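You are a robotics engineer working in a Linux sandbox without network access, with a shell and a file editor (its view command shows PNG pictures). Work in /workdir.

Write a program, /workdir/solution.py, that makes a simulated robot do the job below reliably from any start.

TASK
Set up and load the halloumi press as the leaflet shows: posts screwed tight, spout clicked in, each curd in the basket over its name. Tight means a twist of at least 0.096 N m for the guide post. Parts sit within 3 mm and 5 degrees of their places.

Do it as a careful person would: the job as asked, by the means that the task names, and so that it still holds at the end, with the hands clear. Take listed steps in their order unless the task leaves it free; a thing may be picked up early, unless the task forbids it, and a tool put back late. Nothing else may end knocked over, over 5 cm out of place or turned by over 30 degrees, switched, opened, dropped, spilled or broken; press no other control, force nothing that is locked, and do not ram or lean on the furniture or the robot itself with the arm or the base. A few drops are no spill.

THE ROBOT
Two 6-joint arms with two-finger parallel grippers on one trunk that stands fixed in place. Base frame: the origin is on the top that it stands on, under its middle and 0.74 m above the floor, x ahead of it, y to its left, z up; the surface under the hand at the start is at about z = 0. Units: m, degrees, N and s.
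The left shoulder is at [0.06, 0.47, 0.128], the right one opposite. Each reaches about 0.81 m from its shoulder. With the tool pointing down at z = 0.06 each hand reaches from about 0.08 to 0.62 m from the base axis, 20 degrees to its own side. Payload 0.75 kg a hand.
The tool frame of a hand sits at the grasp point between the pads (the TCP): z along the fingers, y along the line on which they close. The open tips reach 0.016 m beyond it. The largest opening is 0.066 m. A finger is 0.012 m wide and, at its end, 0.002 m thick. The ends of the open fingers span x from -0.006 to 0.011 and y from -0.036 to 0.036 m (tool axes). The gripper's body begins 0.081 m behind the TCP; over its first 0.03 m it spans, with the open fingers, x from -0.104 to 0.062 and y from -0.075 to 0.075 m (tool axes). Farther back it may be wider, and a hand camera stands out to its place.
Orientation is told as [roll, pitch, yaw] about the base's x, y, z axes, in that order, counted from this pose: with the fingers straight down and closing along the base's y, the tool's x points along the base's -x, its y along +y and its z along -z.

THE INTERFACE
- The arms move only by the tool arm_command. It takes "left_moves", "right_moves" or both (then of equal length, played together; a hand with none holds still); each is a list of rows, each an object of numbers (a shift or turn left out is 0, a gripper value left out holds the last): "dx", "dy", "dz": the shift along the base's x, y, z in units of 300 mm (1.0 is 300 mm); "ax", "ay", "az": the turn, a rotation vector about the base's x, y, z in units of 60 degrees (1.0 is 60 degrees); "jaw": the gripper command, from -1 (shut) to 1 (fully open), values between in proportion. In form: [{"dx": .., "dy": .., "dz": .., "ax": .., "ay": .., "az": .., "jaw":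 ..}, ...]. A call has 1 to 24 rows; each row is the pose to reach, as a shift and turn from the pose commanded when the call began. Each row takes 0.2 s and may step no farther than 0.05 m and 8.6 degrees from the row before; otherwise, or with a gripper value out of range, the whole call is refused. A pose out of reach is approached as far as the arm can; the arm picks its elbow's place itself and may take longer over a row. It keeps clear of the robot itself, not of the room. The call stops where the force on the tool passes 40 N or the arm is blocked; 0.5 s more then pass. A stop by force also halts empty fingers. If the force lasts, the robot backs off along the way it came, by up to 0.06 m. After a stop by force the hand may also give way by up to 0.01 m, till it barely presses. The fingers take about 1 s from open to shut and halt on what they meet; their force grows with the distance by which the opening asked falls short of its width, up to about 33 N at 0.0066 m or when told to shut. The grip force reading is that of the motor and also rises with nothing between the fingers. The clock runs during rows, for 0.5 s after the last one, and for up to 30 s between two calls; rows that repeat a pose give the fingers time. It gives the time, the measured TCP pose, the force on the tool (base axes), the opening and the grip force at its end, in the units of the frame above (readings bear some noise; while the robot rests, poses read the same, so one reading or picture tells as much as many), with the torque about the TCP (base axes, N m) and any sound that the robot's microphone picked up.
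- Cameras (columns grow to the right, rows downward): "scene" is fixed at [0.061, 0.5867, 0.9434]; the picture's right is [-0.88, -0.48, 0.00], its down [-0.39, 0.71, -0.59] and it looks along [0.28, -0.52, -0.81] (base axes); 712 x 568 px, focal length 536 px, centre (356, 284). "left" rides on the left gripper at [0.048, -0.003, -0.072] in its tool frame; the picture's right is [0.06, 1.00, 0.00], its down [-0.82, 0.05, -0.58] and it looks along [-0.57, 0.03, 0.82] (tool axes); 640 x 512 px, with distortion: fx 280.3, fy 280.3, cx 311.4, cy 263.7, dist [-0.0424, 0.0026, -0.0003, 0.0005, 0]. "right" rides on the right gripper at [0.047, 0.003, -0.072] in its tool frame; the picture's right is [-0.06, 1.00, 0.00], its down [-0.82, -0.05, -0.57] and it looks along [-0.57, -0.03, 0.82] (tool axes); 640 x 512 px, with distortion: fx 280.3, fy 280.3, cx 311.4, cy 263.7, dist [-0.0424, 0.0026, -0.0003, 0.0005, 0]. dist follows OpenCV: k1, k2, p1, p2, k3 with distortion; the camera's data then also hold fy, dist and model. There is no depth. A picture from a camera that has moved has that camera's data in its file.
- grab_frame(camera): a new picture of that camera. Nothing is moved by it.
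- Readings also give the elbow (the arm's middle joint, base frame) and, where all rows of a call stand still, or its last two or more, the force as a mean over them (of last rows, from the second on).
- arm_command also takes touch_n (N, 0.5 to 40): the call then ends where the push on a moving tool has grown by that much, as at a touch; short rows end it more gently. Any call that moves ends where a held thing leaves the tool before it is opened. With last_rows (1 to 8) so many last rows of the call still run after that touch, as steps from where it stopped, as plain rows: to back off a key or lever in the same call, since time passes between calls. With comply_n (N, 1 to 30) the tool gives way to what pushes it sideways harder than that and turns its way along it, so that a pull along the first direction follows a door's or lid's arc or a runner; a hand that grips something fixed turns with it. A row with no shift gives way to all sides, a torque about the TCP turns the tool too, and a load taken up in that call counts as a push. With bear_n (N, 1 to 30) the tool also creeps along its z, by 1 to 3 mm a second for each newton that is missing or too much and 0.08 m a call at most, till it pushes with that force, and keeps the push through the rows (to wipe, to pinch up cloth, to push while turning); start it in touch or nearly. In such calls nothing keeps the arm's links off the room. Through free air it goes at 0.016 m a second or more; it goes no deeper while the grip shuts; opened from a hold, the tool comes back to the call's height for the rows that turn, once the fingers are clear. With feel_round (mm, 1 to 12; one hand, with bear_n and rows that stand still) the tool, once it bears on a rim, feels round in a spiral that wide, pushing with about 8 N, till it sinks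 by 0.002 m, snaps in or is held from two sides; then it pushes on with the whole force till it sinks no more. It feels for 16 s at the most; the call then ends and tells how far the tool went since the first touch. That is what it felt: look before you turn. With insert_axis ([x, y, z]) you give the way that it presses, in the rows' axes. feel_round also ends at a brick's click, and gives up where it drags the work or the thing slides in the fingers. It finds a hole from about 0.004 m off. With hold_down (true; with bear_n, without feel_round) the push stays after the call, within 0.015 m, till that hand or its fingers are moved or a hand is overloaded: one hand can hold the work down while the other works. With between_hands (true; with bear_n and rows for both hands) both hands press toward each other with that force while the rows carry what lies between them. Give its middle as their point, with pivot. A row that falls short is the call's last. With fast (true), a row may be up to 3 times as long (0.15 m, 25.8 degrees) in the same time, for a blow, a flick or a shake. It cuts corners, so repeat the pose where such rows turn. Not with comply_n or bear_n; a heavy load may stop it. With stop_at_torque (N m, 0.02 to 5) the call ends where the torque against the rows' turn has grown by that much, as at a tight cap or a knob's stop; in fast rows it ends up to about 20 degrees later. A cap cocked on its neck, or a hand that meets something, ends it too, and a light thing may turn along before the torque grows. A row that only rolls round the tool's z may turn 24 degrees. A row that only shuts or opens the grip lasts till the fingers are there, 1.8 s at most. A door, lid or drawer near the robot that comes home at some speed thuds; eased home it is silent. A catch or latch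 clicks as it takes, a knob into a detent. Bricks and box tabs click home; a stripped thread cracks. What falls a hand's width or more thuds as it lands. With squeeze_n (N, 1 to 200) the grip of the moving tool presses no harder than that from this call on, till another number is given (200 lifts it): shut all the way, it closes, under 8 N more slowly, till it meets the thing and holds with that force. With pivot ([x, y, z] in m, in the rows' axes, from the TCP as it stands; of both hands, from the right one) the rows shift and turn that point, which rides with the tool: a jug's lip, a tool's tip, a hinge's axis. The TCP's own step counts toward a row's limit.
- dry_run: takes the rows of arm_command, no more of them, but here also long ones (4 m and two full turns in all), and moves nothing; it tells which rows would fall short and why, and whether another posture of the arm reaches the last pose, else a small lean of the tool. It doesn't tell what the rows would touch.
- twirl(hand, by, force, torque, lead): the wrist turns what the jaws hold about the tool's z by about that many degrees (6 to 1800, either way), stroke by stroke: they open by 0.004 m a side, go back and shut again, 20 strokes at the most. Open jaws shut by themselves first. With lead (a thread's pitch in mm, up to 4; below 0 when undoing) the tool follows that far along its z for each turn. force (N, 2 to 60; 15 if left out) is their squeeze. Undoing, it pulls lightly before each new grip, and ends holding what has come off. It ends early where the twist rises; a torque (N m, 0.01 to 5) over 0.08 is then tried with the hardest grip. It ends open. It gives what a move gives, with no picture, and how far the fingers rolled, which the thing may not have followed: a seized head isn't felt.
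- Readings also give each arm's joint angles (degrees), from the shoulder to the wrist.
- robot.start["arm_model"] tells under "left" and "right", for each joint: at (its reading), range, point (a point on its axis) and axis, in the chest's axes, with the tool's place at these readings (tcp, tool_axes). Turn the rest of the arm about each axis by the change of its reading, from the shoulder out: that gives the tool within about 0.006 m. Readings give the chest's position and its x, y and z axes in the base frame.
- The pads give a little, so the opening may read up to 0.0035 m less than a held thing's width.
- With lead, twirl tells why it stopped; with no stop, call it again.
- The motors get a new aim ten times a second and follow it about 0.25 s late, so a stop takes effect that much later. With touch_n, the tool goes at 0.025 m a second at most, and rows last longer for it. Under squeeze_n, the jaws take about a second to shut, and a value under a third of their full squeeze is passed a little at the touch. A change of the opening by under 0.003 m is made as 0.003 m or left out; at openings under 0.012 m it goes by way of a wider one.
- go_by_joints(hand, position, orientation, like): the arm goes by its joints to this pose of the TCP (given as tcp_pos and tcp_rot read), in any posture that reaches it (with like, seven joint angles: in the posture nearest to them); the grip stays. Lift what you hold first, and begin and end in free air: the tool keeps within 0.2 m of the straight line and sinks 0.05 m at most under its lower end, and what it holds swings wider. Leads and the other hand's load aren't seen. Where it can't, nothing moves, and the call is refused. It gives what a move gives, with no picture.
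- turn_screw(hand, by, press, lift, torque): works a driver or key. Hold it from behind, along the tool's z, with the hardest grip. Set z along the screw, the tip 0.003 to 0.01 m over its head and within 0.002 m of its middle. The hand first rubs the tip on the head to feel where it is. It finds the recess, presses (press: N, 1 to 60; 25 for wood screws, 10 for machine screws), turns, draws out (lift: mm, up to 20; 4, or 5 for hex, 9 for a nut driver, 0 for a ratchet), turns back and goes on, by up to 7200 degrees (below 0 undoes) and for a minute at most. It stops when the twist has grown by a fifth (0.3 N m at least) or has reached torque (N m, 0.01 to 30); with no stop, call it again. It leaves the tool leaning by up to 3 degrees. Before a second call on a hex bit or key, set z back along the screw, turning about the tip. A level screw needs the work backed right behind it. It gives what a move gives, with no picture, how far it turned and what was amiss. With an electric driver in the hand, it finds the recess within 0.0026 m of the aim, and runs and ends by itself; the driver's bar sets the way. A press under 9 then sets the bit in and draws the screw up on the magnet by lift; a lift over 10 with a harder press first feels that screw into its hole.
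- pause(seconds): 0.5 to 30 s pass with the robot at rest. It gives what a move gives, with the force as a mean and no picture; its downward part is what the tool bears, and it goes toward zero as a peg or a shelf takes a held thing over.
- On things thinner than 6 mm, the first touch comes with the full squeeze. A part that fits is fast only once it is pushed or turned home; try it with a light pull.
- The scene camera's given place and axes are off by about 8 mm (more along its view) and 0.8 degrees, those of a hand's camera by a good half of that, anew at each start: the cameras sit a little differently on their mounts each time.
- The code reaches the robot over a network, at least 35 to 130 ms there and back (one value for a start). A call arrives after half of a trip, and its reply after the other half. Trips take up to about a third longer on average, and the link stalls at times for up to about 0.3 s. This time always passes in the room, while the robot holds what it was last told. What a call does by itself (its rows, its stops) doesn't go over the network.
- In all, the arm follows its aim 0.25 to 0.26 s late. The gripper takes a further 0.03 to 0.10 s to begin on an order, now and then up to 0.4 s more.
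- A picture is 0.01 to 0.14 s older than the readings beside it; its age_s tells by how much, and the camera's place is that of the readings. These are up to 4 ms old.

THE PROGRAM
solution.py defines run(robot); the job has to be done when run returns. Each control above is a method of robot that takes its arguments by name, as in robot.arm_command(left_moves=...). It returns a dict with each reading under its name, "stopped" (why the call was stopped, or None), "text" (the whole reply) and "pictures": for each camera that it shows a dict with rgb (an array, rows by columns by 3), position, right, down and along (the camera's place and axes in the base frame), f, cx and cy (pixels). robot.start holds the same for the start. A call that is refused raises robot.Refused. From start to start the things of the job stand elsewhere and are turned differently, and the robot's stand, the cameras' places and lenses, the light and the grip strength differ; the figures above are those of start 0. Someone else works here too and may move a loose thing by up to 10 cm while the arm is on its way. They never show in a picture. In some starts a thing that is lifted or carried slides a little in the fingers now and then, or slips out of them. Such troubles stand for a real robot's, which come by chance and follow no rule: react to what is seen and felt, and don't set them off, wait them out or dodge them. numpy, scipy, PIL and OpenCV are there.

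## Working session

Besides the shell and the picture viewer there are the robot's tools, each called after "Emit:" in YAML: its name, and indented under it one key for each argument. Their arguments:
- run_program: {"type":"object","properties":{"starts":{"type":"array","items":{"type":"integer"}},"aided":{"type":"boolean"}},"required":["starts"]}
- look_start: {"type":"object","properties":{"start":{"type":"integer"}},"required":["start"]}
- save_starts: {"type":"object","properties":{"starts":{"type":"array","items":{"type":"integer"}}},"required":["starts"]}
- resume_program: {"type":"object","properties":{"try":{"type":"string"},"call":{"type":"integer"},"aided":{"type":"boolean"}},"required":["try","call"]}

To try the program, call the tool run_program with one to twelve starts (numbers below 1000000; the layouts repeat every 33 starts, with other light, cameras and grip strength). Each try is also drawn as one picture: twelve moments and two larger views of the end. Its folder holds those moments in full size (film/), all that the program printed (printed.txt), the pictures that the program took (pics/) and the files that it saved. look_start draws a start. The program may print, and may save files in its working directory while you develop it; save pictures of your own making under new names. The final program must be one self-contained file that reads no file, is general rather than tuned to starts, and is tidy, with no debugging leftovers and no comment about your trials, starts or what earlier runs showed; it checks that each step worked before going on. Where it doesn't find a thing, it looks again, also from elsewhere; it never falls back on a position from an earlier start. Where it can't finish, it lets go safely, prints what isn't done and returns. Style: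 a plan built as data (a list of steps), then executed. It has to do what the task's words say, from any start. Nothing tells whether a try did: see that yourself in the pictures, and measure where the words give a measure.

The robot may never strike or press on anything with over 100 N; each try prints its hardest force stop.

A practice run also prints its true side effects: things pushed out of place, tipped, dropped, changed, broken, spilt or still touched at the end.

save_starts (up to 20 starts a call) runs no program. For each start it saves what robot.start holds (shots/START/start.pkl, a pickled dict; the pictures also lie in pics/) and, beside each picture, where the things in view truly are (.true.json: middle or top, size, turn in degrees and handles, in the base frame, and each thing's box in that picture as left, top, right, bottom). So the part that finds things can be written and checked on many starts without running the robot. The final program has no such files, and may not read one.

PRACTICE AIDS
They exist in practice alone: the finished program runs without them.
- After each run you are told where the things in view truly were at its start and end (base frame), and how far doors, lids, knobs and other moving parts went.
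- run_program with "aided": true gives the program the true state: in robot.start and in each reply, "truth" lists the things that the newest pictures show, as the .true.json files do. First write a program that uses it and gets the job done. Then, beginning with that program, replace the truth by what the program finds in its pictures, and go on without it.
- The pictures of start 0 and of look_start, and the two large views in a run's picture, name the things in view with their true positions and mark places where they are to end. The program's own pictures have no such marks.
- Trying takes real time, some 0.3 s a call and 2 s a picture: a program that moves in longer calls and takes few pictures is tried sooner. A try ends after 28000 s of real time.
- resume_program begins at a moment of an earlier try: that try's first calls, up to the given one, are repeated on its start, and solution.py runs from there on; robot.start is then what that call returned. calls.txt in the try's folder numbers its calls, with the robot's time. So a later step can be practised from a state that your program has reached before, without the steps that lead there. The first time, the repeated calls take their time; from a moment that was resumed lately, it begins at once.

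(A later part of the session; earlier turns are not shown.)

```bash
cd /workdir && cat src/g_planning.py
```

```text
# ------------------------------------------------------------------- planning

STEEP, FROM_ABOVE, FROM_AFAR, ALL_ROUND = range(-32, 33, 8), range(-32, 57, 8), range(40, 69, 4), range(-180, 180, 6)


@dataclass
class Hold:
    """A point of a thing that the pads close on, so far from the fingertips, with the tool headed and tilted in
    one of these ways, and swayed about the thing's x. The fingers come to it open by the gap beyond its width.
    Only a hold that goes all round serves a thing that is tipped over, and only a final one puts it in its place."""
    point: tuple
    width: float
    depth: float
    yaws: tuple = (0,)
    cost: float = 0.0
    gap: float = 22.0
    sway: float = 0.0
    tilts: range = FROM_ABOVE
    final: bool = True


@dataclass
class Handling:
    """Squeeze and weight are in newtons. The gates are the heights over its place, in millimetres, at which
    the thing has to be well aimed, and it may come to rest by the slack above its place. It comes down at a slant
    along its own x, and looks alike in so many turns. Where its place doesn't guide it, the hand has to centre it.
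    Its goal follows the part below it by a share of that one's offset. From the height of its plunge it goes down
    in one stroke, since small steps would shake what it rides on."""
    holds: list
    squeeze: float
    weight: float
    gates: tuple
    slack: float = 2.5
    slant: float = 0.0
    symmetry: int = 48
    guided: bool = True
    follows: float = 0.0
    plunge: float = 0.0


ANY_YAW = tuple(range(0, 360, 15))
FULL_SQUEEZE = 200
HANDLING = {
    "post": Handling([Hold((0, 0, 45), 18, 7, tilts=ALL_ROUND), Hold((0, 0, 75), 18, 7, cost=0.5, tilts=ALL_ROUND),
                      *[Hold((0, 0, z), 18, 5, cost=3, gap=12, tilts=ALL_ROUND, final=z < 100) for z in (32, 65, 100)]],
                     FULL_SQUEEZE, 1.0, (14,), 8),
    "cup": Handling([Hold((0, 0, 41), 50, 12)], 10, 0.6, (10,)),
    "spout": Handling([Hold((12, 0, 13), 23.6, 5, (0, 180), tilts=STEEP),
                       *[Hold((12, 0, 13), 23.6, 5, (0, 180), 3, 11, sway, final=False)
                         for sway in (0, -10, 10, -20, 20)]],
                      FULL_SQUEEZE, 0.2, (24.5, 9.5), 3.1, 0.11, 1),
    "basket": Handling([Hold((0, 0, 32), 56, 12)], 12, 0.2, (9,), guided=False),
    "curd": Handling([Hold((0, 0, 42.5), 48, 5)], 4, 0.7, (38,), guided=False, follows=0.5),
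    "follower": Handling([Hold((0, 0, 23), 17.5, 9)], 20, 0.15, (5,), guided=False, follows=0.5),
    "beam": Handling([*[Hold((0, y, 12), 36, 7, (90, 270), abs(y) / 30) for y in (-40, -20, 0, 20, 40)],
                      *[Hold((0, y, 38), 12, 14, ANY_YAW, 3) for y in (-PEG_Y, PEG_Y)]],
                     FULL_SQUEEZE, 1.2, (53,), 4.5, symmetry=2),
    "weight": Handling([Hold((0, 0, 22), 50, 12)], FULL_SQUEEZE, 4.0, (44,), 3, follows=1, plunge=33),
}
righting = functools.partial(Hold, tilts=ALL_ROUND, final=False)
RIGHTING_HOLDS = {
    "post": [],
    "cup": [righting((0, 0, 22), 49.5, 10)],
    "spout": [righting((14, 0, 8), 23.6, 4, (0, 180)),
              *[righting((16, y, 8), 16, 4, (0, 180), sway=90) for y in (-10, 10)]],
    "basket": [righting((0, 0, 18), 54, 10)],
    "curd": [righting((0, 0, 23), 46, 10)],
    "follower": [righting((0, 0, 24), 17.5, 5, gap=38, final=True), righting((0, 0, 4), 47, 8, final=True)],
    "beam": [righting((0, y, 32), 12, 10, (0, 180)) for y in (-PEG_Y, PEG_Y)],
    "weight": [righting((0, 0, 15), 50, 10)],
}
FINGERTIP = np.array([2.5, 0, 16.5]) * MM
LIFT, HOVER, STANDOFF, CRUISING_HEIGHT = 25 * MM, 10 * MM, 58 * MM, 62 * MM
EASY_LOW = np.array([-100, -70, 62, -70, 40, -135]) * DEG
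EASY_HIGH = np.array([100, 55, 150, 70, 105, 135]) * DEG
MARGINS = (2, 5, 10, 18, 30)
FINGER_CROWDING = np.array([np.inf, 5, 1, 0.3, 0.1, 0])
BODY_CROWDING = np.array([np.inf, np.inf, 4, 1.2, 0.3, 0])
FOREARM = np.array([(0, 0, -45), (35, 0, -25), (-35, 0, -25), (0, 35, -25), (0, -35, -25)]) * MM
NO_CARGO = np.zeros((0, 3))
PARKED = (-15, 0.25, 0.3, 0, 0, 0)
WAYS_OUT = np.array([(0, 0, 40), (30, 0, 15), (-30, 0, 15), (0, 30, 15), (0, -30, 15)]) * MM
RISES = np.outer([50, 90, 130, 170, 230], UP) * MM
EASY_RADIUS = 0.45
COST_OF_A_LEG = 4
STROKE_STEP, STROKE_OPENING, STROKE_PINCH = 5, 38 * MM, np.array([0, 0, 7]) * MM


def stance(arm, inward, radius, height, tilt, sway, roll):
    """Joint angles of a pose that is given round the arm's own base, alike for both arms."""
    side = SIDE[arm.hand]
    outward = about_z(-side * inward * DEG)
    axes = outward @ about_x(side * sway * DEG) @ tool_axes(0, tilt * DEG) @ about_z(side * roll * DEG)
    return backward(arm.shoulder, pose(arm.shoulder * [1, 1, 0] + outward @ [radius, 0, height], axes))


def strain(q):
    """0 for an easy posture, more toward the joints' limits, and endless beyond them."""
    share = np.maximum((EASY_LOW - q) / (EASY_LOW - JOINT_LOW), (q - EASY_HIGH) / (JOINT_HIGH - EASY_HIGH)).clip(0)
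    return np.where(share < 1, 3 * share ** 2, np.inf).sum(-1)


def standoff(T):
    return shifted(T, STANDOFF * unit(UP - T[..., :3, 2]))


def hand_points(opening):
    """The skin of the fingers and that of the rest of the gripper, in the tool's axes."""
    fingers = np.vstack([shape.skin + [0, side * opening / 2, 0] for side, shape in FINGERS.items()])
    blade = fingers[:, 2] > -40 * MM
    return fingers[blade], np.vstack([fingers[~blade][::3], GRIPPER_BODY.skin])


class Relief:
    """Height maps of all that stands on the table, each widened by one of the margins."""
    CORNER, SIZE = np.array([-0.15, -1.0]), np.array([1050, 2000])

    def __init__(self, things):
        skin = np.vstack([FIXTURES.skin, *[apply(thing.pose, thing.shape.skin) for thing in things]])
        heights = np.zeros(self.SIZE, np.int16)
        np.maximum.at(heights.reshape(-1), self.cells(skin), np.rint(skin[:, 2] / MM).astype(np.int16))
        heights[int((TABLE_TOP[1, 0] - self.CORNER[0]) / MM):] = 2000
        self.layers = []
        for margin, step in zip(MARGINS, np.diff([0, *MARGINS])):
            heights = cv2.dilate(heights, cv2.getStructuringElement(cv2.MORPH_ELLIPSE, (2 * step + 1,) * 2))
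            self.layers.append(heights.reshape(-1) + margin // 2)

    def cells(self, points):
        x, y = [((points[..., i] - self.CORNER[i]) / MM).astype(int).clip(0, self.SIZE[i] - 1) for i in (0, 1)]
        return x * self.SIZE[1] + y

    def room(self, points):
        """How many of the margins each set of points keeps."""
        cells, heights = self.cells(points), points[..., 2] / MM
        row, column = np.nonzero(heights < self.layers[-1][cells])
        kept = sum(heights[row, column] >= layer[cells[row, column]] for layer in self.layers)
        room = np.full(len(points), len(MARGINS))
        np.minimum.at(room, row, kept)
        return room

    def crowding(self, arm, q, opening, cargo=NO_CARGO):
        """The cost of how near each posture brings the arm and its cargo to anything."""
        T, joints, _ = forward(arm.shoulder, q)
        fingers, body = hand_points(opening)
        forearm = np.linspace(joints[:, 2], joints[:, 4], 12, axis=1)[:, :, None] + FOREARM
        body = np.concatenate([apply(T, body), forearm.reshape(len(q), -1, 3)], 1)
        return FINGER_CROWDING[self.room(apply(T, np.vstack([fingers, cargo])))] + BODY_CROWDING[self.room(body)]

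    def add_crowding(self, costs, arm, q, opening):
        """Adds to the costs that are finite the crowding of their postures, and their nearness to shunned ones."""
        for shunned in arm.shunned:
            costs += 8 * (1 - np.abs(q - shunned).max(1) / (15 * DEG)).clip(0)
        finite = np.flatnonzero(np.isfinite(costs))
        for batch in np.split(finite, range(100, len(finite), 100)) if len(finite) else ():
            costs[batch] += self.crowding(arm, q[batch], opening)


@dataclass
class Grasp:
    """The tool's pose in the thing's frame, and the point of the tool at which the pads touch."""
    tool: np.ndarray
    pinch: np.ndarray
    opening: float
    hold: Hold


@functools.cache
def grasps_of(kind, tipped):
    """For each of the kind's holds, and for one with the very fingertips that reaches farther,
    the grasps in which only the pads touch it."""
    skin, holds, groups = cKDTree(SHAPES[kind].skin), HANDLING[kind].holds, []
    reaching = replace(holds[0], depth=5, cost=2, tilts=FROM_AFAR, final=False)

    def clear(tool, opening):
        gaps = [skin.query(apply(tool, part), distance_upper_bound=0.01)[0].min() for part in hand_points(opening)]
        return gaps[0] > 2 * MM and gaps[1] > 7 * MM

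    for hold in holds + (RIGHTING_HOLDS[kind] if tipped else [reaching]):
        pinch, opening, grasps = FINGERTIP - hold.depth * MM * UP, min((hold.width + hold.gap) * MM, WIDEST), []
        for yaw, tilt in itertools.product(hold.yaws, hold.tilts):
            axes = about_x(hold.sway * DEG) @ tool_axes(yaw * DEG, tilt * DEG)
            tool = pose(np.array(hold.point) * MM, axes) @ pose(-pinch)
            if clear(tool, opening) and clear(tool, min(opening, (hold.width + 22) * MM)):
                grasps.append(Grasp(tool, pinch, opening, hold))
        groups.append(grasps)
    return [grasps for grasps in groups if grasps]


def grasp_costs(arm, kind, groups, T, relief, rise):
    """For each of these grasps of a thing at T: its cost, and the best turn for it about the thing's own axis."""
    count, costs = HANDLING[kind].symmetry, []
    spins = pose(rotation=about_z(np.arange(count) * 2 * np.pi / count))
    for grasps in groups:
        hold = grasps[0].hold
        tools = (T @ spins @ np.array([grasp.tool for grasp in grasps])[:, None]).reshape(-1, 4, 4)
        q = backward(arm.shoulder, np.stack([tools, shifted(tools, rise * UP), standoff(tools)]))
        cost = strain(q).max(0) + (lean(-tools) / (40 * DEG)) ** 2 + (tools[:, 2, 1] / 0.25) ** 2 + hold.cost / 2
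        unsuited = Thing(kind, T).tipped and hold.tilts != ALL_ROUND
        cost[(np.ptp(q, axis=0).max(1) > 60 * DEG) | (cost > 15) | unsuited] = np.inf
        for postures in q[::2]:
            relief.add_crowding(cost, arm, postures, grasps[0].opening)
        costs.append(cost.reshape(len(grasps), count))
    costs = np.vstack(costs)
    return costs.min(1), spins[costs.argmin(1)]


@dataclass
class Leg:
    """One carry: the arm takes the thing with this grasp and sets it down at the target."""
    arm: Arm
    grasp: Grasp
    target: np.ndarray
    final: bool
    cost: float


def free_spots(thing, relief, most=36):
    """Poses at which the thing may be set down on the way, with the most room round it. An upright one stays so."""
    kind = thing.kind
    rests = [pose(rotation=about_z(yaw)) @ rest for rest in (RESTS[kind] if thing.tipped else [pose()])
             for yaw in yaws_of(45 if Thing(kind, rest).turns else 360)]
    rests = [shifted(rest, -apply(rest, SHAPES[kind].centre) * [1, 1, 0]) for rest in rests]
    grid = np.stack(np.meshgrid(np.arange(0.06, 0.7, 0.015), np.arange(-0.5, 0.5, 0.015), [0.0]), -1).reshape(-1, 3)
    awkward = np.abs(grid[:, 1]) + 0.5 * np.abs(grid[:, 0] - 0.2)
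    spots = []
    for rest in rests:
        outline = apply(rest, SHAPES[kind].skin[::1 + len(SHAPES[kind].skin) // 200]) * [1, 1, 0]
        cost = BODY_CROWDING[relief.room(grid[:, None] + outline + 15 * MM * UP)] + 4 * awkward
        cost[relief.room(grid[:, None] + outline + 4 * MM * UP) < 2] = np.inf
        for _ in range(max(most // len(rests), 8)):
            if np.isfinite(cost.min()):
                spots.append(shifted(rest, grid[cost.argmin()]))
                cost[norm(grid - grid[cost.argmin()]) < 0.06] = np.inf
    return spots


def first_leg(arms, thing, goal, relief, spots=()):
    """The first carry of the cheapest way to the goal, straight or over some of the spots."""
    kind, poses, groups = thing.kind, [goal, thing.pose, *spots], grasps_of(thing.kind, thing.tipped)
    grasps = [(arm, grasp) for arm in arms for group in groups for grasp in group]
    rises = [HANDLING[kind].gates[0] * MM + HOVER] + [LIFT] * (len(poses) - 1)
    costs, spins = zip(*[map(np.concatenate, zip(*[grasp_costs(arm, kind, groups, T, relief, rise) for arm in arms]))
                         for T, rise in zip(poses, rises)])
    costs = np.array(costs)
    costs[0, [not grasp.hold.final for _, grasp in grasps]] = np.inf
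    legs = np.array([(cost + costs).min(1) for cost in costs])
    total, towards = sparse.csgraph.dijkstra(legs + COST_OF_A_LEG, indices=0, return_predecessors=True)
    if not np.isfinite(total[1]):
        return Leg(None, None, None, False, np.inf)
    stop = towards[1]
    best = (costs[1] + costs[stop]).argmin()
    arm, grasp = grasps[best]
    return Leg(arm, replace(grasp, tool=spins[1][best] @ grasp.tool),
               poses[stop] @ spins[stop][best] @ inverse(spins[1][best]), stop == 0, total[1])


def ways_down(leg, spots, relief):
    """Carries that take the leg's thing, as it now lies in the fingers, to one of the spots; the cheapest first."""
    legs, grasp = [], replace(leg.grasp, tool=inverse(leg.arm.held))
    for spot in spots:
        (cost,), (spin,) = grasp_costs(leg.arm, leg.arm.cargo.kind, [[grasp]], spot, relief, LIFT)
        legs += [replace(leg, target=spot @ spin, final=False, cost=cost)] * bool(np.isfinite(cost))
    return sorted(legs, key=lambda way: way.cost)


def best_stroke(arms, axis, relief):
    """The arm, the tool's poses round the upright post and their pinch, for the best clockwise stroke."""
    options, steps = [], len(yaws_of(STROKE_STEP))
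    spins = pose(rotation=about_z(-yaws_of(STROKE_STEP)))
    for arm, height, tilt in itertools.product(arms, (60, 85, 105), range(-60, 61, 10)):
        stroke = spins @ pose(height * MM * UP, tool_axes(0, tilt * DEG)) @ pose(-STROKE_PINCH)
        q = backward(arm.shoulder, axis @ stroke)
        cost = strain(q) + (tilt / 50) ** 2 + abs(height - 85) / 100
        cost += 0.2 * strain(backward(arm.shoulder, standoff(axis @ stroke)))
        cost[np.abs(q - np.roll(q, 1, 0)).max(1) > 3 * STROKE_STEP * DEG] = np.inf
        relief.add_crowding(cost, arm, q, STROKE_OPENING)
        for sweep in (40, 60, 80, 100, 120, 160, 200, 240):
            windows = (np.arange(steps)[:, None] + np.arange(sweep // STROKE_STEP + 1)) % steps
            worst = cost[windows].max(1)
            options.append((worst.min() + 400 / sweep, arm, stroke[windows[worst.argmin()]]))
    cost, arm, stroke = min(options, key=lambda option: option[0])
    if not np.isfinite(cost):
        raise Trouble("no hand can turn the post")
    return arm, stroke


def waypoints(arm, ends):
    """The two end postures, and others that a route between them may pass: beside and over them, or drawn in."""
    tools, parked = arm.tool_at(ends), stance(arm, *PARKED)
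    outward = (tools[:, :3, 3] - arm.shoulder) * [1, 1, 0]
    drawn_in = RISES[::2, None] + EASY_RADIUS * unit(outward) - outward
    raised = np.array([*[shifted(tools, shift) for shift in (*WAYS_OUT, *RISES, *drawn_in)], standoff(tools)])
    stops = [*backward(arm.shoulder, raised, np.minimum(ends[:, 2], 45 * DEG)),
             [np.r_[q[0], parked[1:5], q[5]] for q in ends]]
    return np.vstack([ends, np.vstack(stops).clip(JOINT_LOW, JOINT_HIGH)])


def route(arm, goal, relief):
    """Stretches of joint angles that lead from the arm's posture to the goal, clear of everything,
    with a load kept low and level. A goal that can't be reached is shunned."""
    stops, cargo = waypoints(arm, np.array([arm.q, goal])), arm.cargo_skin
    lengths = np.abs((stops[:, None] - stops) * [1, 1, 1, 0.5, 0.5, 0.3]).max(2)
    costs, paths = lengths + 0.15, {}
    ways_out = [{0, 2 + 2 * i} for i in range(len(WAYS_OUT))]
    while True:
        total, towards = sparse.csgraph.dijkstra(costs, indices=1, return_predecessors=True)
        if not np.isfinite(total[0]):
            arm.shunned.append(goal)
            raise Trouble(f"the {arm.hand} arm has no clear way")
        chain = [0]
        while chain[-1] != 1:
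            chain.append(towards[chain[-1]])
        links = list(zip(chain, chain[1:]))
        if all(link in paths for link in links):
            return [paths[link] for link in links]
        for a, b in set(links) - set(paths):
            paths[a, b] = np.linspace(stops[a], stops[b], 4 + int(lengths[a, b] / (1.2 * DEG)))
            paths[b, a] = paths[a, b][::-1]
            tools = arm.tool_at(paths[a, b])
            heights = apply(tools[1:], np.vstack([FINGERTIP, cargo]))[..., 2].min(1)
            toll = 20 * norm(np.diff(tools[:, :2, 3], axis=0)) @ (heights < CRUISING_HEIGHT)
            if arm.cargo:
                tipping = lean(tools @ arm.held).max() - lean(arm.tool_at(stops[:2]) @ arm.held).max()
                toll += 60 * np.mean(heights ** 2) * lengths[a, b] + (max(tipping, 0) / (14 * DEG)) ** 2
            crowding = relief.crowding(arm, paths[a, b][1:-1], arm.opening, cargo)
            toll += crowding.clip(0, 30 if {a, b} in ways_out else np.inf).sum()
            costs[a, b] = costs[b, a] = costs[a, b] + toll


def viewpoints(arms, points, relief, count, distance, facing=UP):
    """Arms and postures from which the points are seen, from that side and in several directions."""
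    rng, middle, options = np.random.default_rng(0), points.mean(0), []
    for arm in arms if count else ():
        draws = rng.uniform([-180, 0, -180, 2, -25, 0.8], [180, 70, 180, 20, 25, 1.4], (4000, 6))
        yaw, tilt, roll, down, aside, reach = draws.T
        axes = tool_axes(yaw * DEG, tilt * DEG) @ about_z(roll * DEG)
        sight = axes @ about_y(-down * DEG) @ about_x(aside * DEG) @ UP
        eyes = middle - sight * distance * reach[:, None]
        q = backward(arm.shoulder, pose(eyes - axes @ arm.mount[:3, 3], axes))
        cost = strain(q) + 2 * reach + 0.5 / (-sight @ facing).clip(1e-3) ** 2 + (aside / 30) ** 2
        best = cost.argsort()[:300]
        q, sight, eyes, cost = q[best], sight[best], eyes[best], cost[best]
        rays = points + (eyes[:, None] - points) * np.linspace(0.08, 1, 40)[:, None, None, None]
        cost += 10 * (rays[..., 2] / MM < relief.layers[0][relief.cells(rays)]).any(0).mean(1)
        relief.add_crowding(cost, arm, q, WIDEST)
        options += zip(cost, [arm] * len(q), q, sight)
    chosen = []
    for _ in range(count):
        def cost_of(option):
            return option[0] + sum(4 * max(0, 1 - norm(option[3] - other[3]) / 0.6) for other in chosen)
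        chosen.append(min(options, key=cost_of))
    return sorted([(arm, q) for cost, arm, q, _ in chosen if np.isfinite(cost)], key=lambda option: option[0].hand)
```

```bash
cd /workdir && cat src/h_workshop.py | head -330
```

```text
# -------------------------------------------------------------------- looking

SURVEY = [(-15, 0.26, 0.28, -8, 0, 25), (-15, 0.40, 0.26, 8, -20, -20), (0, 0.47, 0.24, 10, 0, 0),
          (20, 0.46, 0.25, 8, 18, 25), (17, 0.37, 0.27, 0, 0, -60), (17, 0.24, 0.32, 0, 22, 0),
          (45, 0.25, 0.28, -12, 0, -25), (49, 0.38, 0.29, 12, -22, 15), (45, 0.52, 0.28, 24, 0, -15),
          (70, 0.47, 0.26, 10, 15, 0), (75, 0.38, 0.25, -5, 0, 60), (85, 0.27, 0.29, -5, -18, 0)]
PATCHES = np.array([(x, y, 0.03) for x in (0.15, 0.4, 0.65) for y in (-0.5, -0.25, 0, 0.25, 0.5)])
PATCH = np.array([(x, y, 0) for x in (-0.1, 0, 0.1) for y in (-0.1, 0, 0.1)])
NEARBY = dict(x=5, y=5, z=3, yaw=4)
ASKEW = dict(x=4, y=4, z=4, roll=5, pitch=5, yaw=2)
PERCHED = dict(x=7, y=7, z=7, roll=12, pitch=12, yaw=4)
FIT_DOUBT = dict(x=1.5, y=1.5, z=1.5, roll=0.5, pitch=0.5, yaw=1.5)


class Table:
    """The two arms, and what their cameras have shown of the things on the table."""

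    def __init__(self, robot):
        self.arms, self.things, self.names = [Arm(robot, hand) for hand in HANDS], [], {}

    def all_of(self, kind):
        return [thing for thing in self.things if thing.kind == kind]

    def others(self, thing):
        return [other for other in self.things if other is not thing and not other.lost]

    def loose_beside(self, thing, within):
        """The loose parts that come so near to the thing, as seen from above; the nearest first."""
        skin = cKDTree(thing.marks[:, :2])
        gaps = {other: skin.query(other.marks[:, :2])[0].min() for other in self.others(thing)
                if other.kind in HANDLING and not other.placed}
        return sorted((other for other in gaps if gaps[other] < within), key=gaps.get)

    def relief(self, without=None):
        return Relief([thing for thing in self.things if thing is not without])

    @property
    def board(self):
        return self.all_of("board")[0]

    def go(self, arm, goal):
        for path in route(arm, goal, self.relief(arm.cargo)):
            arm.follow(path)

    def park(self, arm):
        if np.abs(arm.q - stance(arm, *PARKED)).max() > 8 * DEG:
            self.go(arm, stance(arm, *PARKED))

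    def travel(self, arm, goal):
        """Parks the other arm and takes this one to these joint angles."""
        self.park(self.arms[arm is self.arms[0]])
        self.go(arm, goal)

    def look_at(self, points, count, distance, facing=UP):
        """Pictures of the points from up to so many sides."""
        views = []
        for arm, q in viewpoints(self.arms, points, self.relief(), count, distance, facing):
            with contextlib.suppress(Trouble):
                self.travel(arm, q)
                if arm.jaw < WIDEST:
                    arm.grip(WIDEST)
                views.append(arm.look())
        if not views:
            raise Trouble("no hand can get a look")
        return views

    def look_over(self, swing):
        """Pictures of the whole table from above, taken with the waists swung so many degrees inward."""
        views = []
        for arm in self.arms:
            arm.follow(np.linspace(arm.q, stance(arm, *PARKED)))
        for arm in self.arms:
            for inward, *place in SURVEY:
                arm.follow(np.linspace(arm.q, stance(arm, inward + swing, *place)))
                views.append(arm.look())
            arm.follow(np.linspace(arm.q, stance(arm, *PARKED)))
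        return views

    def level(self, views):
        """Sets the arms' height by the board, whose edges tell it better than the grain of the table does."""
        with contextlib.suppress(Trouble):
            self.move_board(self.board_shift(nearest_views(views, self.board.centre, 8), x=4, y=4, z=5))
        error = self.board.pose[2, 3] * UP
        self.move_board(pose(-error))
        for arm in self.arms:
            arm.shoulder = arm.shoulder - error
        for view in views:
            view.locate()

    def survey(self):
        """Calibrates the arms by pictures of the table and finds all the things."""
        views = []
        for swing in (0, -9):
            views += self.look_over(swing)
            if calibrate(self.arms, views) < 0.6:
                for arm in self.arms:
                    learn_table_tint(arm, [view for view in views if view.arm is arm])
                self.things = find_things(views, dict.fromkeys(SCENERY, 1), [])
                if self.all_of("board") and self.all_of("leaflet"):
                    break
        else:
            raise Defeat("the board and the leaflet can't be made out")
        self.level(views)
        self.things += find_things(views, {kind: LOOKS[kind].count for kind in HANDLING}, self.things)
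        for kind in HANDLING:
            for _ in range(LOOKS[kind].count - len(self.all_of(kind))):
                self.things.append(Thing(kind, self.board.pose, lost=True))
                self.find_again(self.things[-1])
        self.locate_board()

    def read_name_pair(self, pair, count):
        """Reads two names on the board's front by the colour of their letters."""
        patches = {y: name_patch(self.board, y) for y in pair}
        points = np.vstack([patch[::12, ::20].reshape(-1, 3) for patch in patches.values()])
        front, bodies = -self.board.pose[:3, 0], [(thing.shape, thing.pose) for thing in self.others(None)]
        views = self.look_at(points, count, 0.16, front)
        for y, patch in patches.items():
            inks = [redness_of_ink(patch, view) for view in views if view.shows(patch)[1].all()
                    and view.hidden(patch[::6, ::6].reshape(-1, 3) + front * MM, bodies).mean() < 0.15]
            if inks:
                self.names[y] = "chilli" if np.mean(inks) > 0.25 else "mint" if np.mean(inks) < -0.2 else "plain"

    def read_names(self):
        """Reads the names, and looks again at them and at the curds till the two agree."""
        curds = self.all_of("curd")
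        for count in (1, 3, 5):
            for pair in (RING_Y[:2], RING_Y[2:]):
                self.read_name_pair(pair, count)
            for curd in curds if count > 1 else ():
                curd.flavour = flavour_of(curd, self.look_at(curd.marks, count - 1, 0.16), self.others(curd))
            if sorted(self.names.values()) == sorted(curd.flavour for curd in curds):
                return
        raise Defeat("the names don't match the curds that are seen")

    def find_again(self, thing):
        """Looks for a lost thing round its last place and then all over the table, and closely at what seems to be it.
        Loose things beside it, which it may have knocked, are checked too."""
        last, best, others = replace(thing), (None, 0.5, []), self.others(thing)
        for middle in [last.centre, *PATCHES[norm(PATCHES - last.centre).argsort()]]:
            with contextlib.suppress(Trouble):
                hint, merit = find_stray(last, self.look_at(middle + PATCH, 6, 0.24), others, middle, 0.2)
                if merit > 0.35:
                    thing.pose = hint.pose
                    views = self.look_at(hint.marks, 4, 0.15 + 0.5 * hint.shape.radius)
                    fit = find_stray(thing, views, others, hint.centre, hint.shape.radius + 0.04)
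                    best = max(best, (*fit, views), key=lambda option: option[1])
            found, merit, views = best
            thing.pose = (found or last).pose
            if merit > 0.64:
                break
        if not found:
            raise Defeat(f"a {thing.kind} isn't found")
        thing.lost, thing.placed = False, last.placed and bool(norm(found.centre - last.centre) < 15 * MM)
        for other in self.loose_beside(thing, 30 * MM):
            other.lost = not self.refit(other, views, [NEARBY])

    def find_the_lost(self):
        """Looks for all lost things, and then for those that were missed beside them."""
        for thing in self.things + self.things:
            if thing.lost:
                self.find_again(thing)

    def refit(self, thing, views, plays, least=0.5):
        """Fits the thing anew within those plays, if it then has at least that merit. Tells whether it has."""
        others = self.others(thing)
        frame = dict(axes=about_z(heading(thing.pose)), pivot=thing.pose[:3, :3] @ thing.shape.centre)
        doubt, *plays = [spread_of(**play | dict(yaw=play["yaw"] * thing.turns), **frame)
                         for play in ({name: FIT_DOUBT[name] for name in plays[0]}, *plays)]
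        T, found = best_fit(thing.shape, thing.pose, views, doubt, plays, others)
        if merit_of(Thing(thing.kind, T), found, views, others) < least:
            return False
        thing.pose = T
        return True

    def built(self, without=None):
        """The board and the parts on it."""
        return [self.board] + [thing for thing in self.others(without) if thing.placed]

    def clarity(self, arm, tool):
        """How many edge samples of the board a picture from there would show, past the arm's cargo,
        that tell the board's place in the direction in which they tell it least."""
        view, shape, T = copy.copy(arm.view), Assembly(self.built()), self.board.pose
        view.stand_at(tool)
        index = view.outline(shape, T, [replace(arm.cargo, pose=tool @ arm.held)])
        slopes = unit(view.across(apply(T, shape.points[index]), shape.tangents[index] @ T[:3, :3].T)[2])
        return np.linalg.eigvalsh(slopes.T @ slopes)[0]

    def board_shift(self, views, without=None, **play):
        """How far from its known pose these pictures show the board, with the parts on it."""
        board, parts, play = self.board, self.built(without), play or dict(x=5, y=5, z=3)
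        pivot = np.mean([view.tool[:3, 3] for view in views], 0) - board.pose[:3, 3]
        loose = [thing for thing in self.others(None) if thing not in parts]
        T, found = best_fit(Assembly(parts), board.pose, views, spread_of(1.5, 1.5, 1.5, 0.1, 0.1, 0.3, pivot=pivot),
                            [spread_of(**play, pivot=pivot)], loose)
        if found < 0.45:
            raise Trouble("the board isn't where it was")
        return T @ inverse(board.pose)

    def move_board(self, shift):
        """Moves the board's pose, and those of the parts on it, by the shift. The board stays level."""
        before, moved = self.board.pose, shift @ self.board.pose
        self.board.pose = pose(moved[:3, 3], about_z(heading(moved)))
        for thing in self.things:
            if thing.placed:
                thing.pose = self.board.pose @ inverse(before) @ thing.pose

    def locate_board(self):
        """Looks at the board from end to end, for it may have been pushed; in need, from farther off."""
        views = []
        for y in (STUD_Y, -STUD_Y):
            points = np.array([(x, y * share, DECK + 5) for x in (FRONT, -FRONT) for share in (0, 0.5, 1.1)]) * MM
            views += self.look_at(apply(self.board.pose, points), 1, 0.2)
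        try:
            self.move_board(self.board_shift(views, x=20, y=20, yaw=6))
        except Trouble:
            views += self.look_at(self.board.centre + PATCH, 4, 0.3)
            for found in find_things(views, {"board": 1}, []):
                self.move_board(found.pose @ inverse(self.board.pose))
        self.move_board(self.board_shift(views, x=3, y=3, z=2, yaw=1))


# ------------------------------------------------------------------- handling

SLIDES = [dict(x=4, z=4, pitch=10), dict(x=5, y=2, z=5, roll=5, pitch=10, yaw=5), dict(x=14, z=14, pitch=30)]
COMPASS = about_z(np.array([0, 180, 60, 240, 120, 300]) * DEG)[..., 0]
DODGES = np.vstack([np.zeros((2, 3)), 1.5 * COMPASS, 3 * COMPASS]) * MM
VANTAGES = [np.r_[(50 * way + 20 * UP) * MM, 20 * DEG * axis] for way in COMPASS for axis in (0 * UP, *COMPASS)]
CLEAR_ENOUGH = 2.5
TIGHT = 0.096
MOST_TURNING = 9 * 360
HARDEST_PRESS = 50


class Hands(Table):
    """What the hands do with the things.

    While fingers are round a thing, busy holds their arm and the opening that frees it.
    While a thing is off its support, carried holds its leg and a copy of it as it stood.
    """

    def __init__(self, robot):
        super().__init__(robot)
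        self.busy, self.carried = None, None

    def fit_in_hand(self, leg, view):
        """Finds how the held thing lies in the fingers, where it may have slid."""
        arm, thing = leg.arm, leg.arm.cargo
        frame = dict(axes=arm.tool[:3, :3], pivot=apply(arm.tool, leg.grasp.pinch) - thing.pose[:3, 3])
        T, found = best_fit(thing.shape, thing.pose, [view], spread_of(1, 0.5, 1, 0.3, 0.4, 0.3, **frame),
                            [spread_of(**slide, **frame) for slide in SLIDES], self.others(thing))
        if found > 0.55:
            thing.pose = T
            arm.hold(thing)
        if not arm.holding or (leg.final and found <= 0.55):
            arm.balk(f"the {thing.kind} isn't seen in its fingers")

    def sight(self, arm, thing):
        """Checks from where the hand is that the thing is still there, and corrects its pose."""
        thing.lost = not self.refit(thing, [arm.look()], [NEARBY], 0.35 if thing.placed else 0.5)
        if thing.lost:
            raise Trouble(f"the {thing.kind} isn't where it was")
        return thing.pose

    def approach(self, arm, T, opening):
        self.travel(arm, backward(arm.shoulder, standoff(T)))
        arm.grip(opening, squeeze_n=FULL_SQUEEZE)

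    def close_on(self, arm, thing, width):
        arm.grip(0, squeeze_n=HANDLING[thing.kind].squeeze)
        thing.lost = not -3.5 * MM < arm.opening - width < 2 * MM
        if thing.lost:
            raise Trouble(f"the fingers didn't close on the {thing.kind}")

    def take(self, thing, leg):
        arm, grasp, handling = leg.arm, leg.grasp, HANDLING[thing.kind]
        self.approach(arm, thing.pose @ grasp.tool, grasp.opening)
        T = self.sight(arm, thing) @ grasp.tool
        near = nudged(T, 0.42 * twist_between(T, standoff(T)))
        self.busy = arm, grasp.opening
        arm.glide(near, 0.5)
        arm.settle(near, grasp.pinch)
        T = self.sight(arm, thing) @ grasp.tool
        arm.glide(shifted(T, 1.5 * MM * UP), 0.25)
        arm.settle(T, grasp.pinch, MM)
        self.close_on(arm, thing, grasp.hold.width * MM)
        self.carried = leg, replace(thing)
        arm.hold(thing)
        arm.held[1, 3] -= apply(arm.held @ grasp.tool, grasp.pinch)[1]
        rise = handling.gates[0] * MM + HOVER if thing.placed else LIFT
        arm.load, arm.clicked, thing.placed = handling.weight, False, False
        arm.glide(shifted(arm.tool, rise * UP), 0.3)
        self.fit_in_hand(leg, arm.look())

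    def lower(self, arm, seat, way, foot, end, arc):
        """Lowers the tool in small, well centred steps till it is so far above the seat, or is held up.
        Gives its height."""
        handling = HANDLING[arm.cargo.kind]
        height = aim = -arm.miss(seat, foot)[2]
        while height > end + 0.7 * MM:
            if aim > end and height < handling.plunge * MM:
                aim = end - MM
                arm.glide(shifted(seat, aim * way), 0.15, free=False)
            else:
                aim = max(aim - 4 * MM, end) if aim > end else aim - 2 * MM
                for _ in range(3 if aim > end else 1):
                    arm.inch(shifted(seat, aim * way), foot, arc, free=False)
                    if norm(arm.miss(shifted(seat, aim * way), foot)[:2]) < 0.9 * MM:
                        break
            before, height = height, -arm.miss(seat, foot)[2]
            lag = 4.5 + 0.6 * handling.weight * (height > handling.slack * MM) + 3.5 * (before - height > 0.8 * MM)
            if height - aim > lag * MM:
                break
        return height

    def sight_from_aside(self, arm, hover):
        """The board's shift, as seen from a pose near the hover that shows more of it."""
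        tools = np.array([nudged(hover, twist) for twist in VANTAGES])
        q = backward(arm.shoulder, tools)
        costs = strain(q) + np.abs(q - backward(arm.shoulder, hover)).max(1) / (10 * DEG)
        costs += self.relief(arm.cargo).crowding(arm, q, arm.opening, arm.cargo_skin)
        costs += [20 / (1 + self.clarity(arm, tool)) for tool in tools]
        self.travel(arm, q[costs.argmin()] if np.isfinite(costs.min()) else backward(arm.shoulder, hover))
        return self.board_shift([arm.look()])

    def descend(self, leg, target, gates, way):
        """Takes the held thing down through the gates to the target. Tells whether it got there."""
        arm, handling = leg.arm, HANDLING[leg.arm.cargo.kind]
        seat, foot, arc = target @ inverse(arm.held), arm.held[:3, 3], min(1.2 * DEG, 1.2 * MM / arm.cargo.shape.radius)
```

```bash
cd /workdir && cat src/h_workshop.py | tail -n +331
```

```text
        for gate, end in zip(gates, [*gates[1:], 0]):
            arm.settle(shifted(seat, gate * way), foot, (0.6 if leg.final else 2) * MM, arc)
            height = self.lower(arm, seat, way, foot, end, arc)
            if height > end + (handling.slack if leg.final else 12) * MM:
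                arm.glide(shifted(seat, (gates[0] + HOVER) * way), 0.25)
                return False
        if leg.final and not handling.guided:
            arm.settle(shifted(seat, (max(height, 0) + 0.5 * MM) * way), foot, 0.7 * MM, arc)
        return True

    def bring(self, leg):
        """Carries the held thing over its target, aims by a look at both and lowers it;
        where it is held up, a little to one side."""
        arm, kind, handling = leg.arm, leg.arm.cargo.kind, HANDLING[leg.arm.cargo.kind]
        gates = np.array(handling.gates if leg.final else [6]) * MM
        way = UP + handling.slant * leg.target[:3, 0]
        hover = shifted(leg.target, (gates[0] + HOVER) * way) @ inverse(arm.held)
        unclear = leg.final and self.clarity(arm, hover) < CLEAR_ENOUGH
        shift = self.sight_from_aside(arm, hover) if unclear else pose()
        self.travel(arm, backward(arm.shoulder, hover))
        for aside in DODGES if handling.guided else DODGES[:8]:
            self.fit_in_hand(leg, arm.look())
            if leg.final and not unclear:
                shift = self.board_shift([arm.view])
            if self.descend(leg, shift @ leg.target @ pose(aside), gates, way):
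                return
        raise Trouble(f"the {kind} doesn't go down into its place")

    def click_in(self, arm, thing):
        """Presses the held thing home, and opens the fingers while they still bear on it."""
        arm.press(HARDEST_PRESS)
        if arm.clicked:
            arm.grip(self.busy[1])
        if not arm.clicked:
            raise Trouble(f"the {thing.kind} doesn't click in")

    def let_go(self):
        """Opens the fingers and draws the hand back, by the first way that is within its reach."""
        arm, opening = self.busy
        arm.load, arm.cargo, self.carried = 0.0, None, None
        arm.relax()
        arm.grip(opening)
        self.busy = None
        for shift in ((standoff(arm.tool) - arm.tool)[:3, 3], -STANDOFF * arm.tool[:3, 2], 0.4 * STANDOFF * UP):
            if arm.line(arm.tool, shifted(arm.tool, shift)) is not None:
                return arm.glide(shifted(arm.tool, shift), 0.3)

    def set_down(self, leg, origin):
        """Lifts the held thing clear and sets it down on the table: where it was taken, or else on a free spot."""
        arm, relief = leg.arm, self.relief(leg.arm.cargo)
        if not np.isfinite(relief.crowding(arm, arm.q[None], arm.opening, arm.cargo_skin)):
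            with contextlib.suppress(Trouble):
                arm.glide(shifted(arm.tool, (HANDLING[origin.kind].gates[0] * MM + HOVER) * UP), 0.25)
        home = [origin.pose] * (not origin.placed)
        ways = ways_down(leg, home, relief) + ways_down(leg, free_spots(origin, relief), relief)[:2]
        for way in ways + [replace(leg, target=spot, final=False) for spot in home]:
            with contextlib.suppress(Trouble):
                if arm.holding:
                    return self.bring(way)
        raise Trouble(f"the {origin.kind} can't be set down")

    def free_hands(self):
        """Sets down what is held and draws the hand back. What has slipped out is to be looked for under it."""
        if self.carried:
            leg, origin = self.carried
            if leg.arm.holding:
                self.set_down(leg, origin)
            else:
                thing, below = leg.arm.cargo, leg.arm.tool[:3, 3] * [1, 1, 0]
                ends = [end for end in (origin, replace(origin, pose=leg.target, placed=leg.final))
                        if norm((end.centre - below)[:2]) < 0.06]
                end = (*ends, Thing(thing.kind, shifted(LOOKS[thing.kind].rest, below)))[0]
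                thing.pose, thing.placed, thing.lost = end.pose, end.placed, True
        if self.busy:
            self.let_go()

    def make_room(self, thing):
        """Sets the nearest loose part that a hand can take on a free spot, away from the thing."""
        for other in self.loose_beside(thing, 90 * MM):
            relief = self.relief(other)
            for spot in free_spots(other, self.relief()):
                if norm(spot[:3, 3] - thing.centre) > other.shape.radius + thing.shape.radius + 0.09:
                    leg = replace(first_leg(self.arms, other, spot, relief), final=False)
                    if leg.arm:
                        self.take(other, leg)
                        self.bring(leg)
                        return self.let_go()
        raise Trouble(f"no hand can bring the {thing.kind} to its place")

    def carry_to(self, thing, goal, click):
        """Takes the thing to the goal on the board, by way of other spots where no one grasp serves."""
        for _ in range(6):
            relief = self.relief(thing)
            leg = first_leg(self.arms, thing, goal, relief)
            if leg.cost > 3 * COST_OF_A_LEG:
                leg = first_leg(self.arms, thing, goal, relief, free_spots(thing, relief))
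            if leg.arm is None:
                self.make_room(thing)
                continue
            self.take(thing, leg)
            self.bring(leg)
            if leg.final and click:
                self.click_in(leg.arm, thing)
            thing.placed = leg.final
            if leg.final:
                return
            self.let_go()
        raise Trouble(f"the {thing.kind} gets no nearer to its place")

    def rehearse(self, arm, post, stroke, stretches):
        """Makes the stroke with open fingers. Gives it so corrected that the post keeps its place
        between them, and for each stretch the twist that is no more than the joints' friction."""
        arm.settle(shifted(stroke[0], self.sight(arm, post)[:3, 3]), STROKE_PINCH)
        seen, idle = [self.sight(arm, post)[:3, 3]], []
        path = backward(arm.shoulder, shifted(stroke, seen[0]))
        for stretch in stretches:
            arm.drive(path[stretch], relax=False)
            idle.append(arm.twist)
            seen.append(self.sight(arm, post)[:3, 3])
        arm.follow(path[::-1])
        drift = np.polynomial.polynomial.polyfit([0] + [stretch[-1] for stretch in stretches], seen, 2)
        drift = np.polynomial.polynomial.polyval(np.arange(len(stroke)), drift).T
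        return shifted(stroke, drift - drift[0]), idle

    def screw(self, post):
        """Turns the post on its stud, stroke by stroke, till it keeps resisting with more than the twist asked for."""
        arm, stroke = best_stroke(self.arms, pose(post.pose[:3, 3]), self.relief(post))
        sweep, resisted = (len(stroke) - 1) * STROKE_STEP, []
        stretches = np.array_split(np.arange(1, len(stroke)), max(round(sweep / 35), 2))
        self.approach(arm, shifted(stroke[0], post.pose[:3, 3]), STROKE_OPENING)
        self.busy = arm, STROKE_OPENING
        stroke, idle = self.rehearse(arm, post, stroke, stretches)
        for _ in range(MOST_TURNING // sweep):
            before, tools = post.centre, shifted(stroke, self.sight(arm, post)[:3, 3])
            if norm((post.centre - before)[:2]) > 4 * MM:
                arm.balk("its strokes drag the board along")
            path = backward(arm.shoulder, tools)
            arm.settle(tools[0], STROKE_PINCH)
            self.close_on(arm, post, POST_WIDTH * MM)
            for stretch, friction in zip(stretches, idle):
                arm.drive(path[stretch], free=False, relax=False)
                resisted.append(arm.twist - friction > TIGHT)
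                if sum(resisted[-4:]) >= 3:
                    return
            arm.grip(STROKE_OPENING)
            arm.follow(path[::-1])
        raise Trouble("the post doesn't get tight")

    def stand_down(self):
        """Lets go of what is held and parks both arms, as far as that can be done."""
        for action in (self.free_hands, self.free_hands, *[functools.partial(self.park, arm) for arm in self.arms]):
            with contextlib.suppress(Trouble):
                action()


# ------------------------------------------------------------------- the steps

ALLOWED_SHIFT, ALLOWED_TURN = 3 * MM, 5 * DEG
SHARES = (0.65, 0.7, 0.8, 0.9, 0.95, 1, 1, 1, 1, 1)


@dataclass(frozen=True)
class Step:
    """A part, its seat and heading on the board in millimetres and degrees, how it is made fast there,
    and the steps whose parts it covers."""
    kind: str
    seat: tuple
    yaw: float = 0.0
    fastening: str = ""
    covers: tuple = ()

    def __str__(self):
        return f"the {self.kind} at {self.seat[1]:+.0f} mm along the board"

    def place(self, board):
        return board.pose @ pose(np.array(self.seat) * MM, about_z(self.yaw * DEG))


def misfit(thing, place):
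    """How far the thing is from the place, as a share of what the task allows.
    A shift down into its support is likely an error of sight, and counts for less."""
    miss = inverse(place) @ thing.pose
    shift = apply(miss, thing.shape.centre) - thing.shape.centre
    shift[2] *= 1 if shift[2] > 0 else 0.5
    return max(norm(shift) / ALLOWED_SHIFT, max(lean(miss), np.arcsin(abs(miss[1, 0])) * thing.turns) / ALLOWED_TURN)


class Workshop(Hands):
    """Does the steps and checks them."""

    def __init__(self, robot):
        super().__init__(robot)
        self.parts, self.seated = {}, set()

    def choose(self, step):
        """The part that suits the step and is the easiest to bring."""
        flavour = self.names[step.seat[1]] if step.kind == "curd" else ""
        loose = [thing for thing in self.all_of(step.kind)
                 if thing not in self.parts.values() and thing.flavour == flavour]
        goal = step.place(self.board)
        return min(loose, key=lambda thing: (first_leg(self.arms, thing, goal, self.relief(thing)).cost,
                                             abs(thing.centre[1])))

    def goal(self, step):
        """The step's place, shifted along with the part that it goes on."""
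        place = step.place(self.board)
        for below in step.covers:
            offset = self.parts[below].centre - replace(self.parts[below], pose=below.place(self.board)).centre
            place = shifted(place, HANDLING[step.kind].follows * offset * [1, 1, 0])
        return place

    def tighten(self, step):
        """Screws the post down. That may walk the board, which is looked at anew."""
        post = self.parts[step]
        try:
            self.screw(post)
        finally:
            walk, post.pose = (post.pose - step.place(self.board))[:3, 3], step.place(self.board)
            self.move_board(pose(walk * [1, 1, 0]))
        self.seated.add(step)
        self.let_go()
        self.locate_board()

    def measure(self, step, count):
        """The misfit of the step's part, against the board, in pictures from so many sides."""
        thing = self.parts[step]
        views = self.look_at(replace(thing, pose=step.place(self.board)).marks, count, 0.16)
        self.move_board(self.board_shift(views, thing))
        for view in views:
            view.stand_at(inverse(self.board_shift([view], thing)) @ view.tool)
        thing.pose = step.place(self.board)
        thing.lost = not self.refit(thing, views, [ASKEW, PERCHED])
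        return np.inf if thing.lost else misfit(thing, step.place(self.board))

    def fit(self, step, share):
        """Places and fastens the step's part unless that is done, and checks it: one that may stand
        askew to this share of what is allowed, since the parts that follow may still shift it."""
        self.find_the_lost()
        thing = self.parts[step] = self.parts.get(step) or self.choose(step)
        for below in step.covers if not thing.placed else ():
            self.complete(below, SHARES[3:])
        if not thing.placed or not (step in self.seated or step.fastening == "screw"):
            self.seated.discard(step)
            self.carry_to(thing, self.goal(step), step.fastening == "click")
            if step.fastening != "screw":
                self.seated.add(step)
            self.let_go()
        if step not in self.seated:
            self.tighten(step)
        allowed = 1 if HANDLING[step.kind].guided and step.fastening != "click" else share
        if all(self.measure(step, count) > allowed for count in (2, 4)):
            if step.fastening != "screw":
                self.seated.discard(step)
            raise Trouble(f"the {thing.kind} doesn't sit in its place")

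    def complete(self, step, shares=SHARES):
        """Does the step. After trouble it frees the hands, looks at the board anew and tries again."""
        trouble = None
        for share in shares:
            try:
                if trouble:
                    self.free_hands()
                    self.locate_board()
                return self.fit(step, share)
            except Trouble as reason:
                trouble = reason
        raise Defeat(trouble)


# ------------------------------------------------------------------- the plan

def layer(kind, height, below=None):
    """A step for each of the board's rings, each one covering that of the layer below."""
    return [Step(kind, (0, y, height), covers=(below[i],) if below else ()) for i, y in enumerate(RING_Y)]


BEAM_SEAT = DECK + BASKET_FLOOR + CURD_HEIGHT + FOLLOWER_HEIGHT
BASKETS = layer("basket", DECK)
CURDS = layer("curd", DECK + BASKET_FLOOR, BASKETS)
FOLLOWERS = layer("follower", DECK + BASKET_FLOOR + CURD_HEIGHT, CURDS)
BEAM = Step("beam", (0, 0, BEAM_SEAT), covers=tuple(FOLLOWERS))
PLAN = [
    *[Step("post", (0, y, DECK), fastening="screw") for y in (STUD_Y, -STUD_Y)],
    Step("cup", CUP_SEAT),
    Step("spout", CRADLE_SEAT, 180, "click"),
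    *BASKETS,
    *CURDS,
    *FOLLOWERS,
    BEAM,
    *[Step("weight", (0, y, BEAM_SEAT + BEAM_TOP), covers=(BEAM,)) for y in (PEG_Y, -PEG_Y)],
]


def run(robot):
    shop, left = Workshop(robot), list(PLAN)
    try:
        shop.survey()
        shop.read_names()
        while left:
            shop.complete(left[0])
            left.pop(0)
    except (Trouble, Defeat) as reason:
        print(f"Stopped, for {reason}. Not done: {'; '.join(map(str, left))}.")
    finally:
        shop.stand_down()
```

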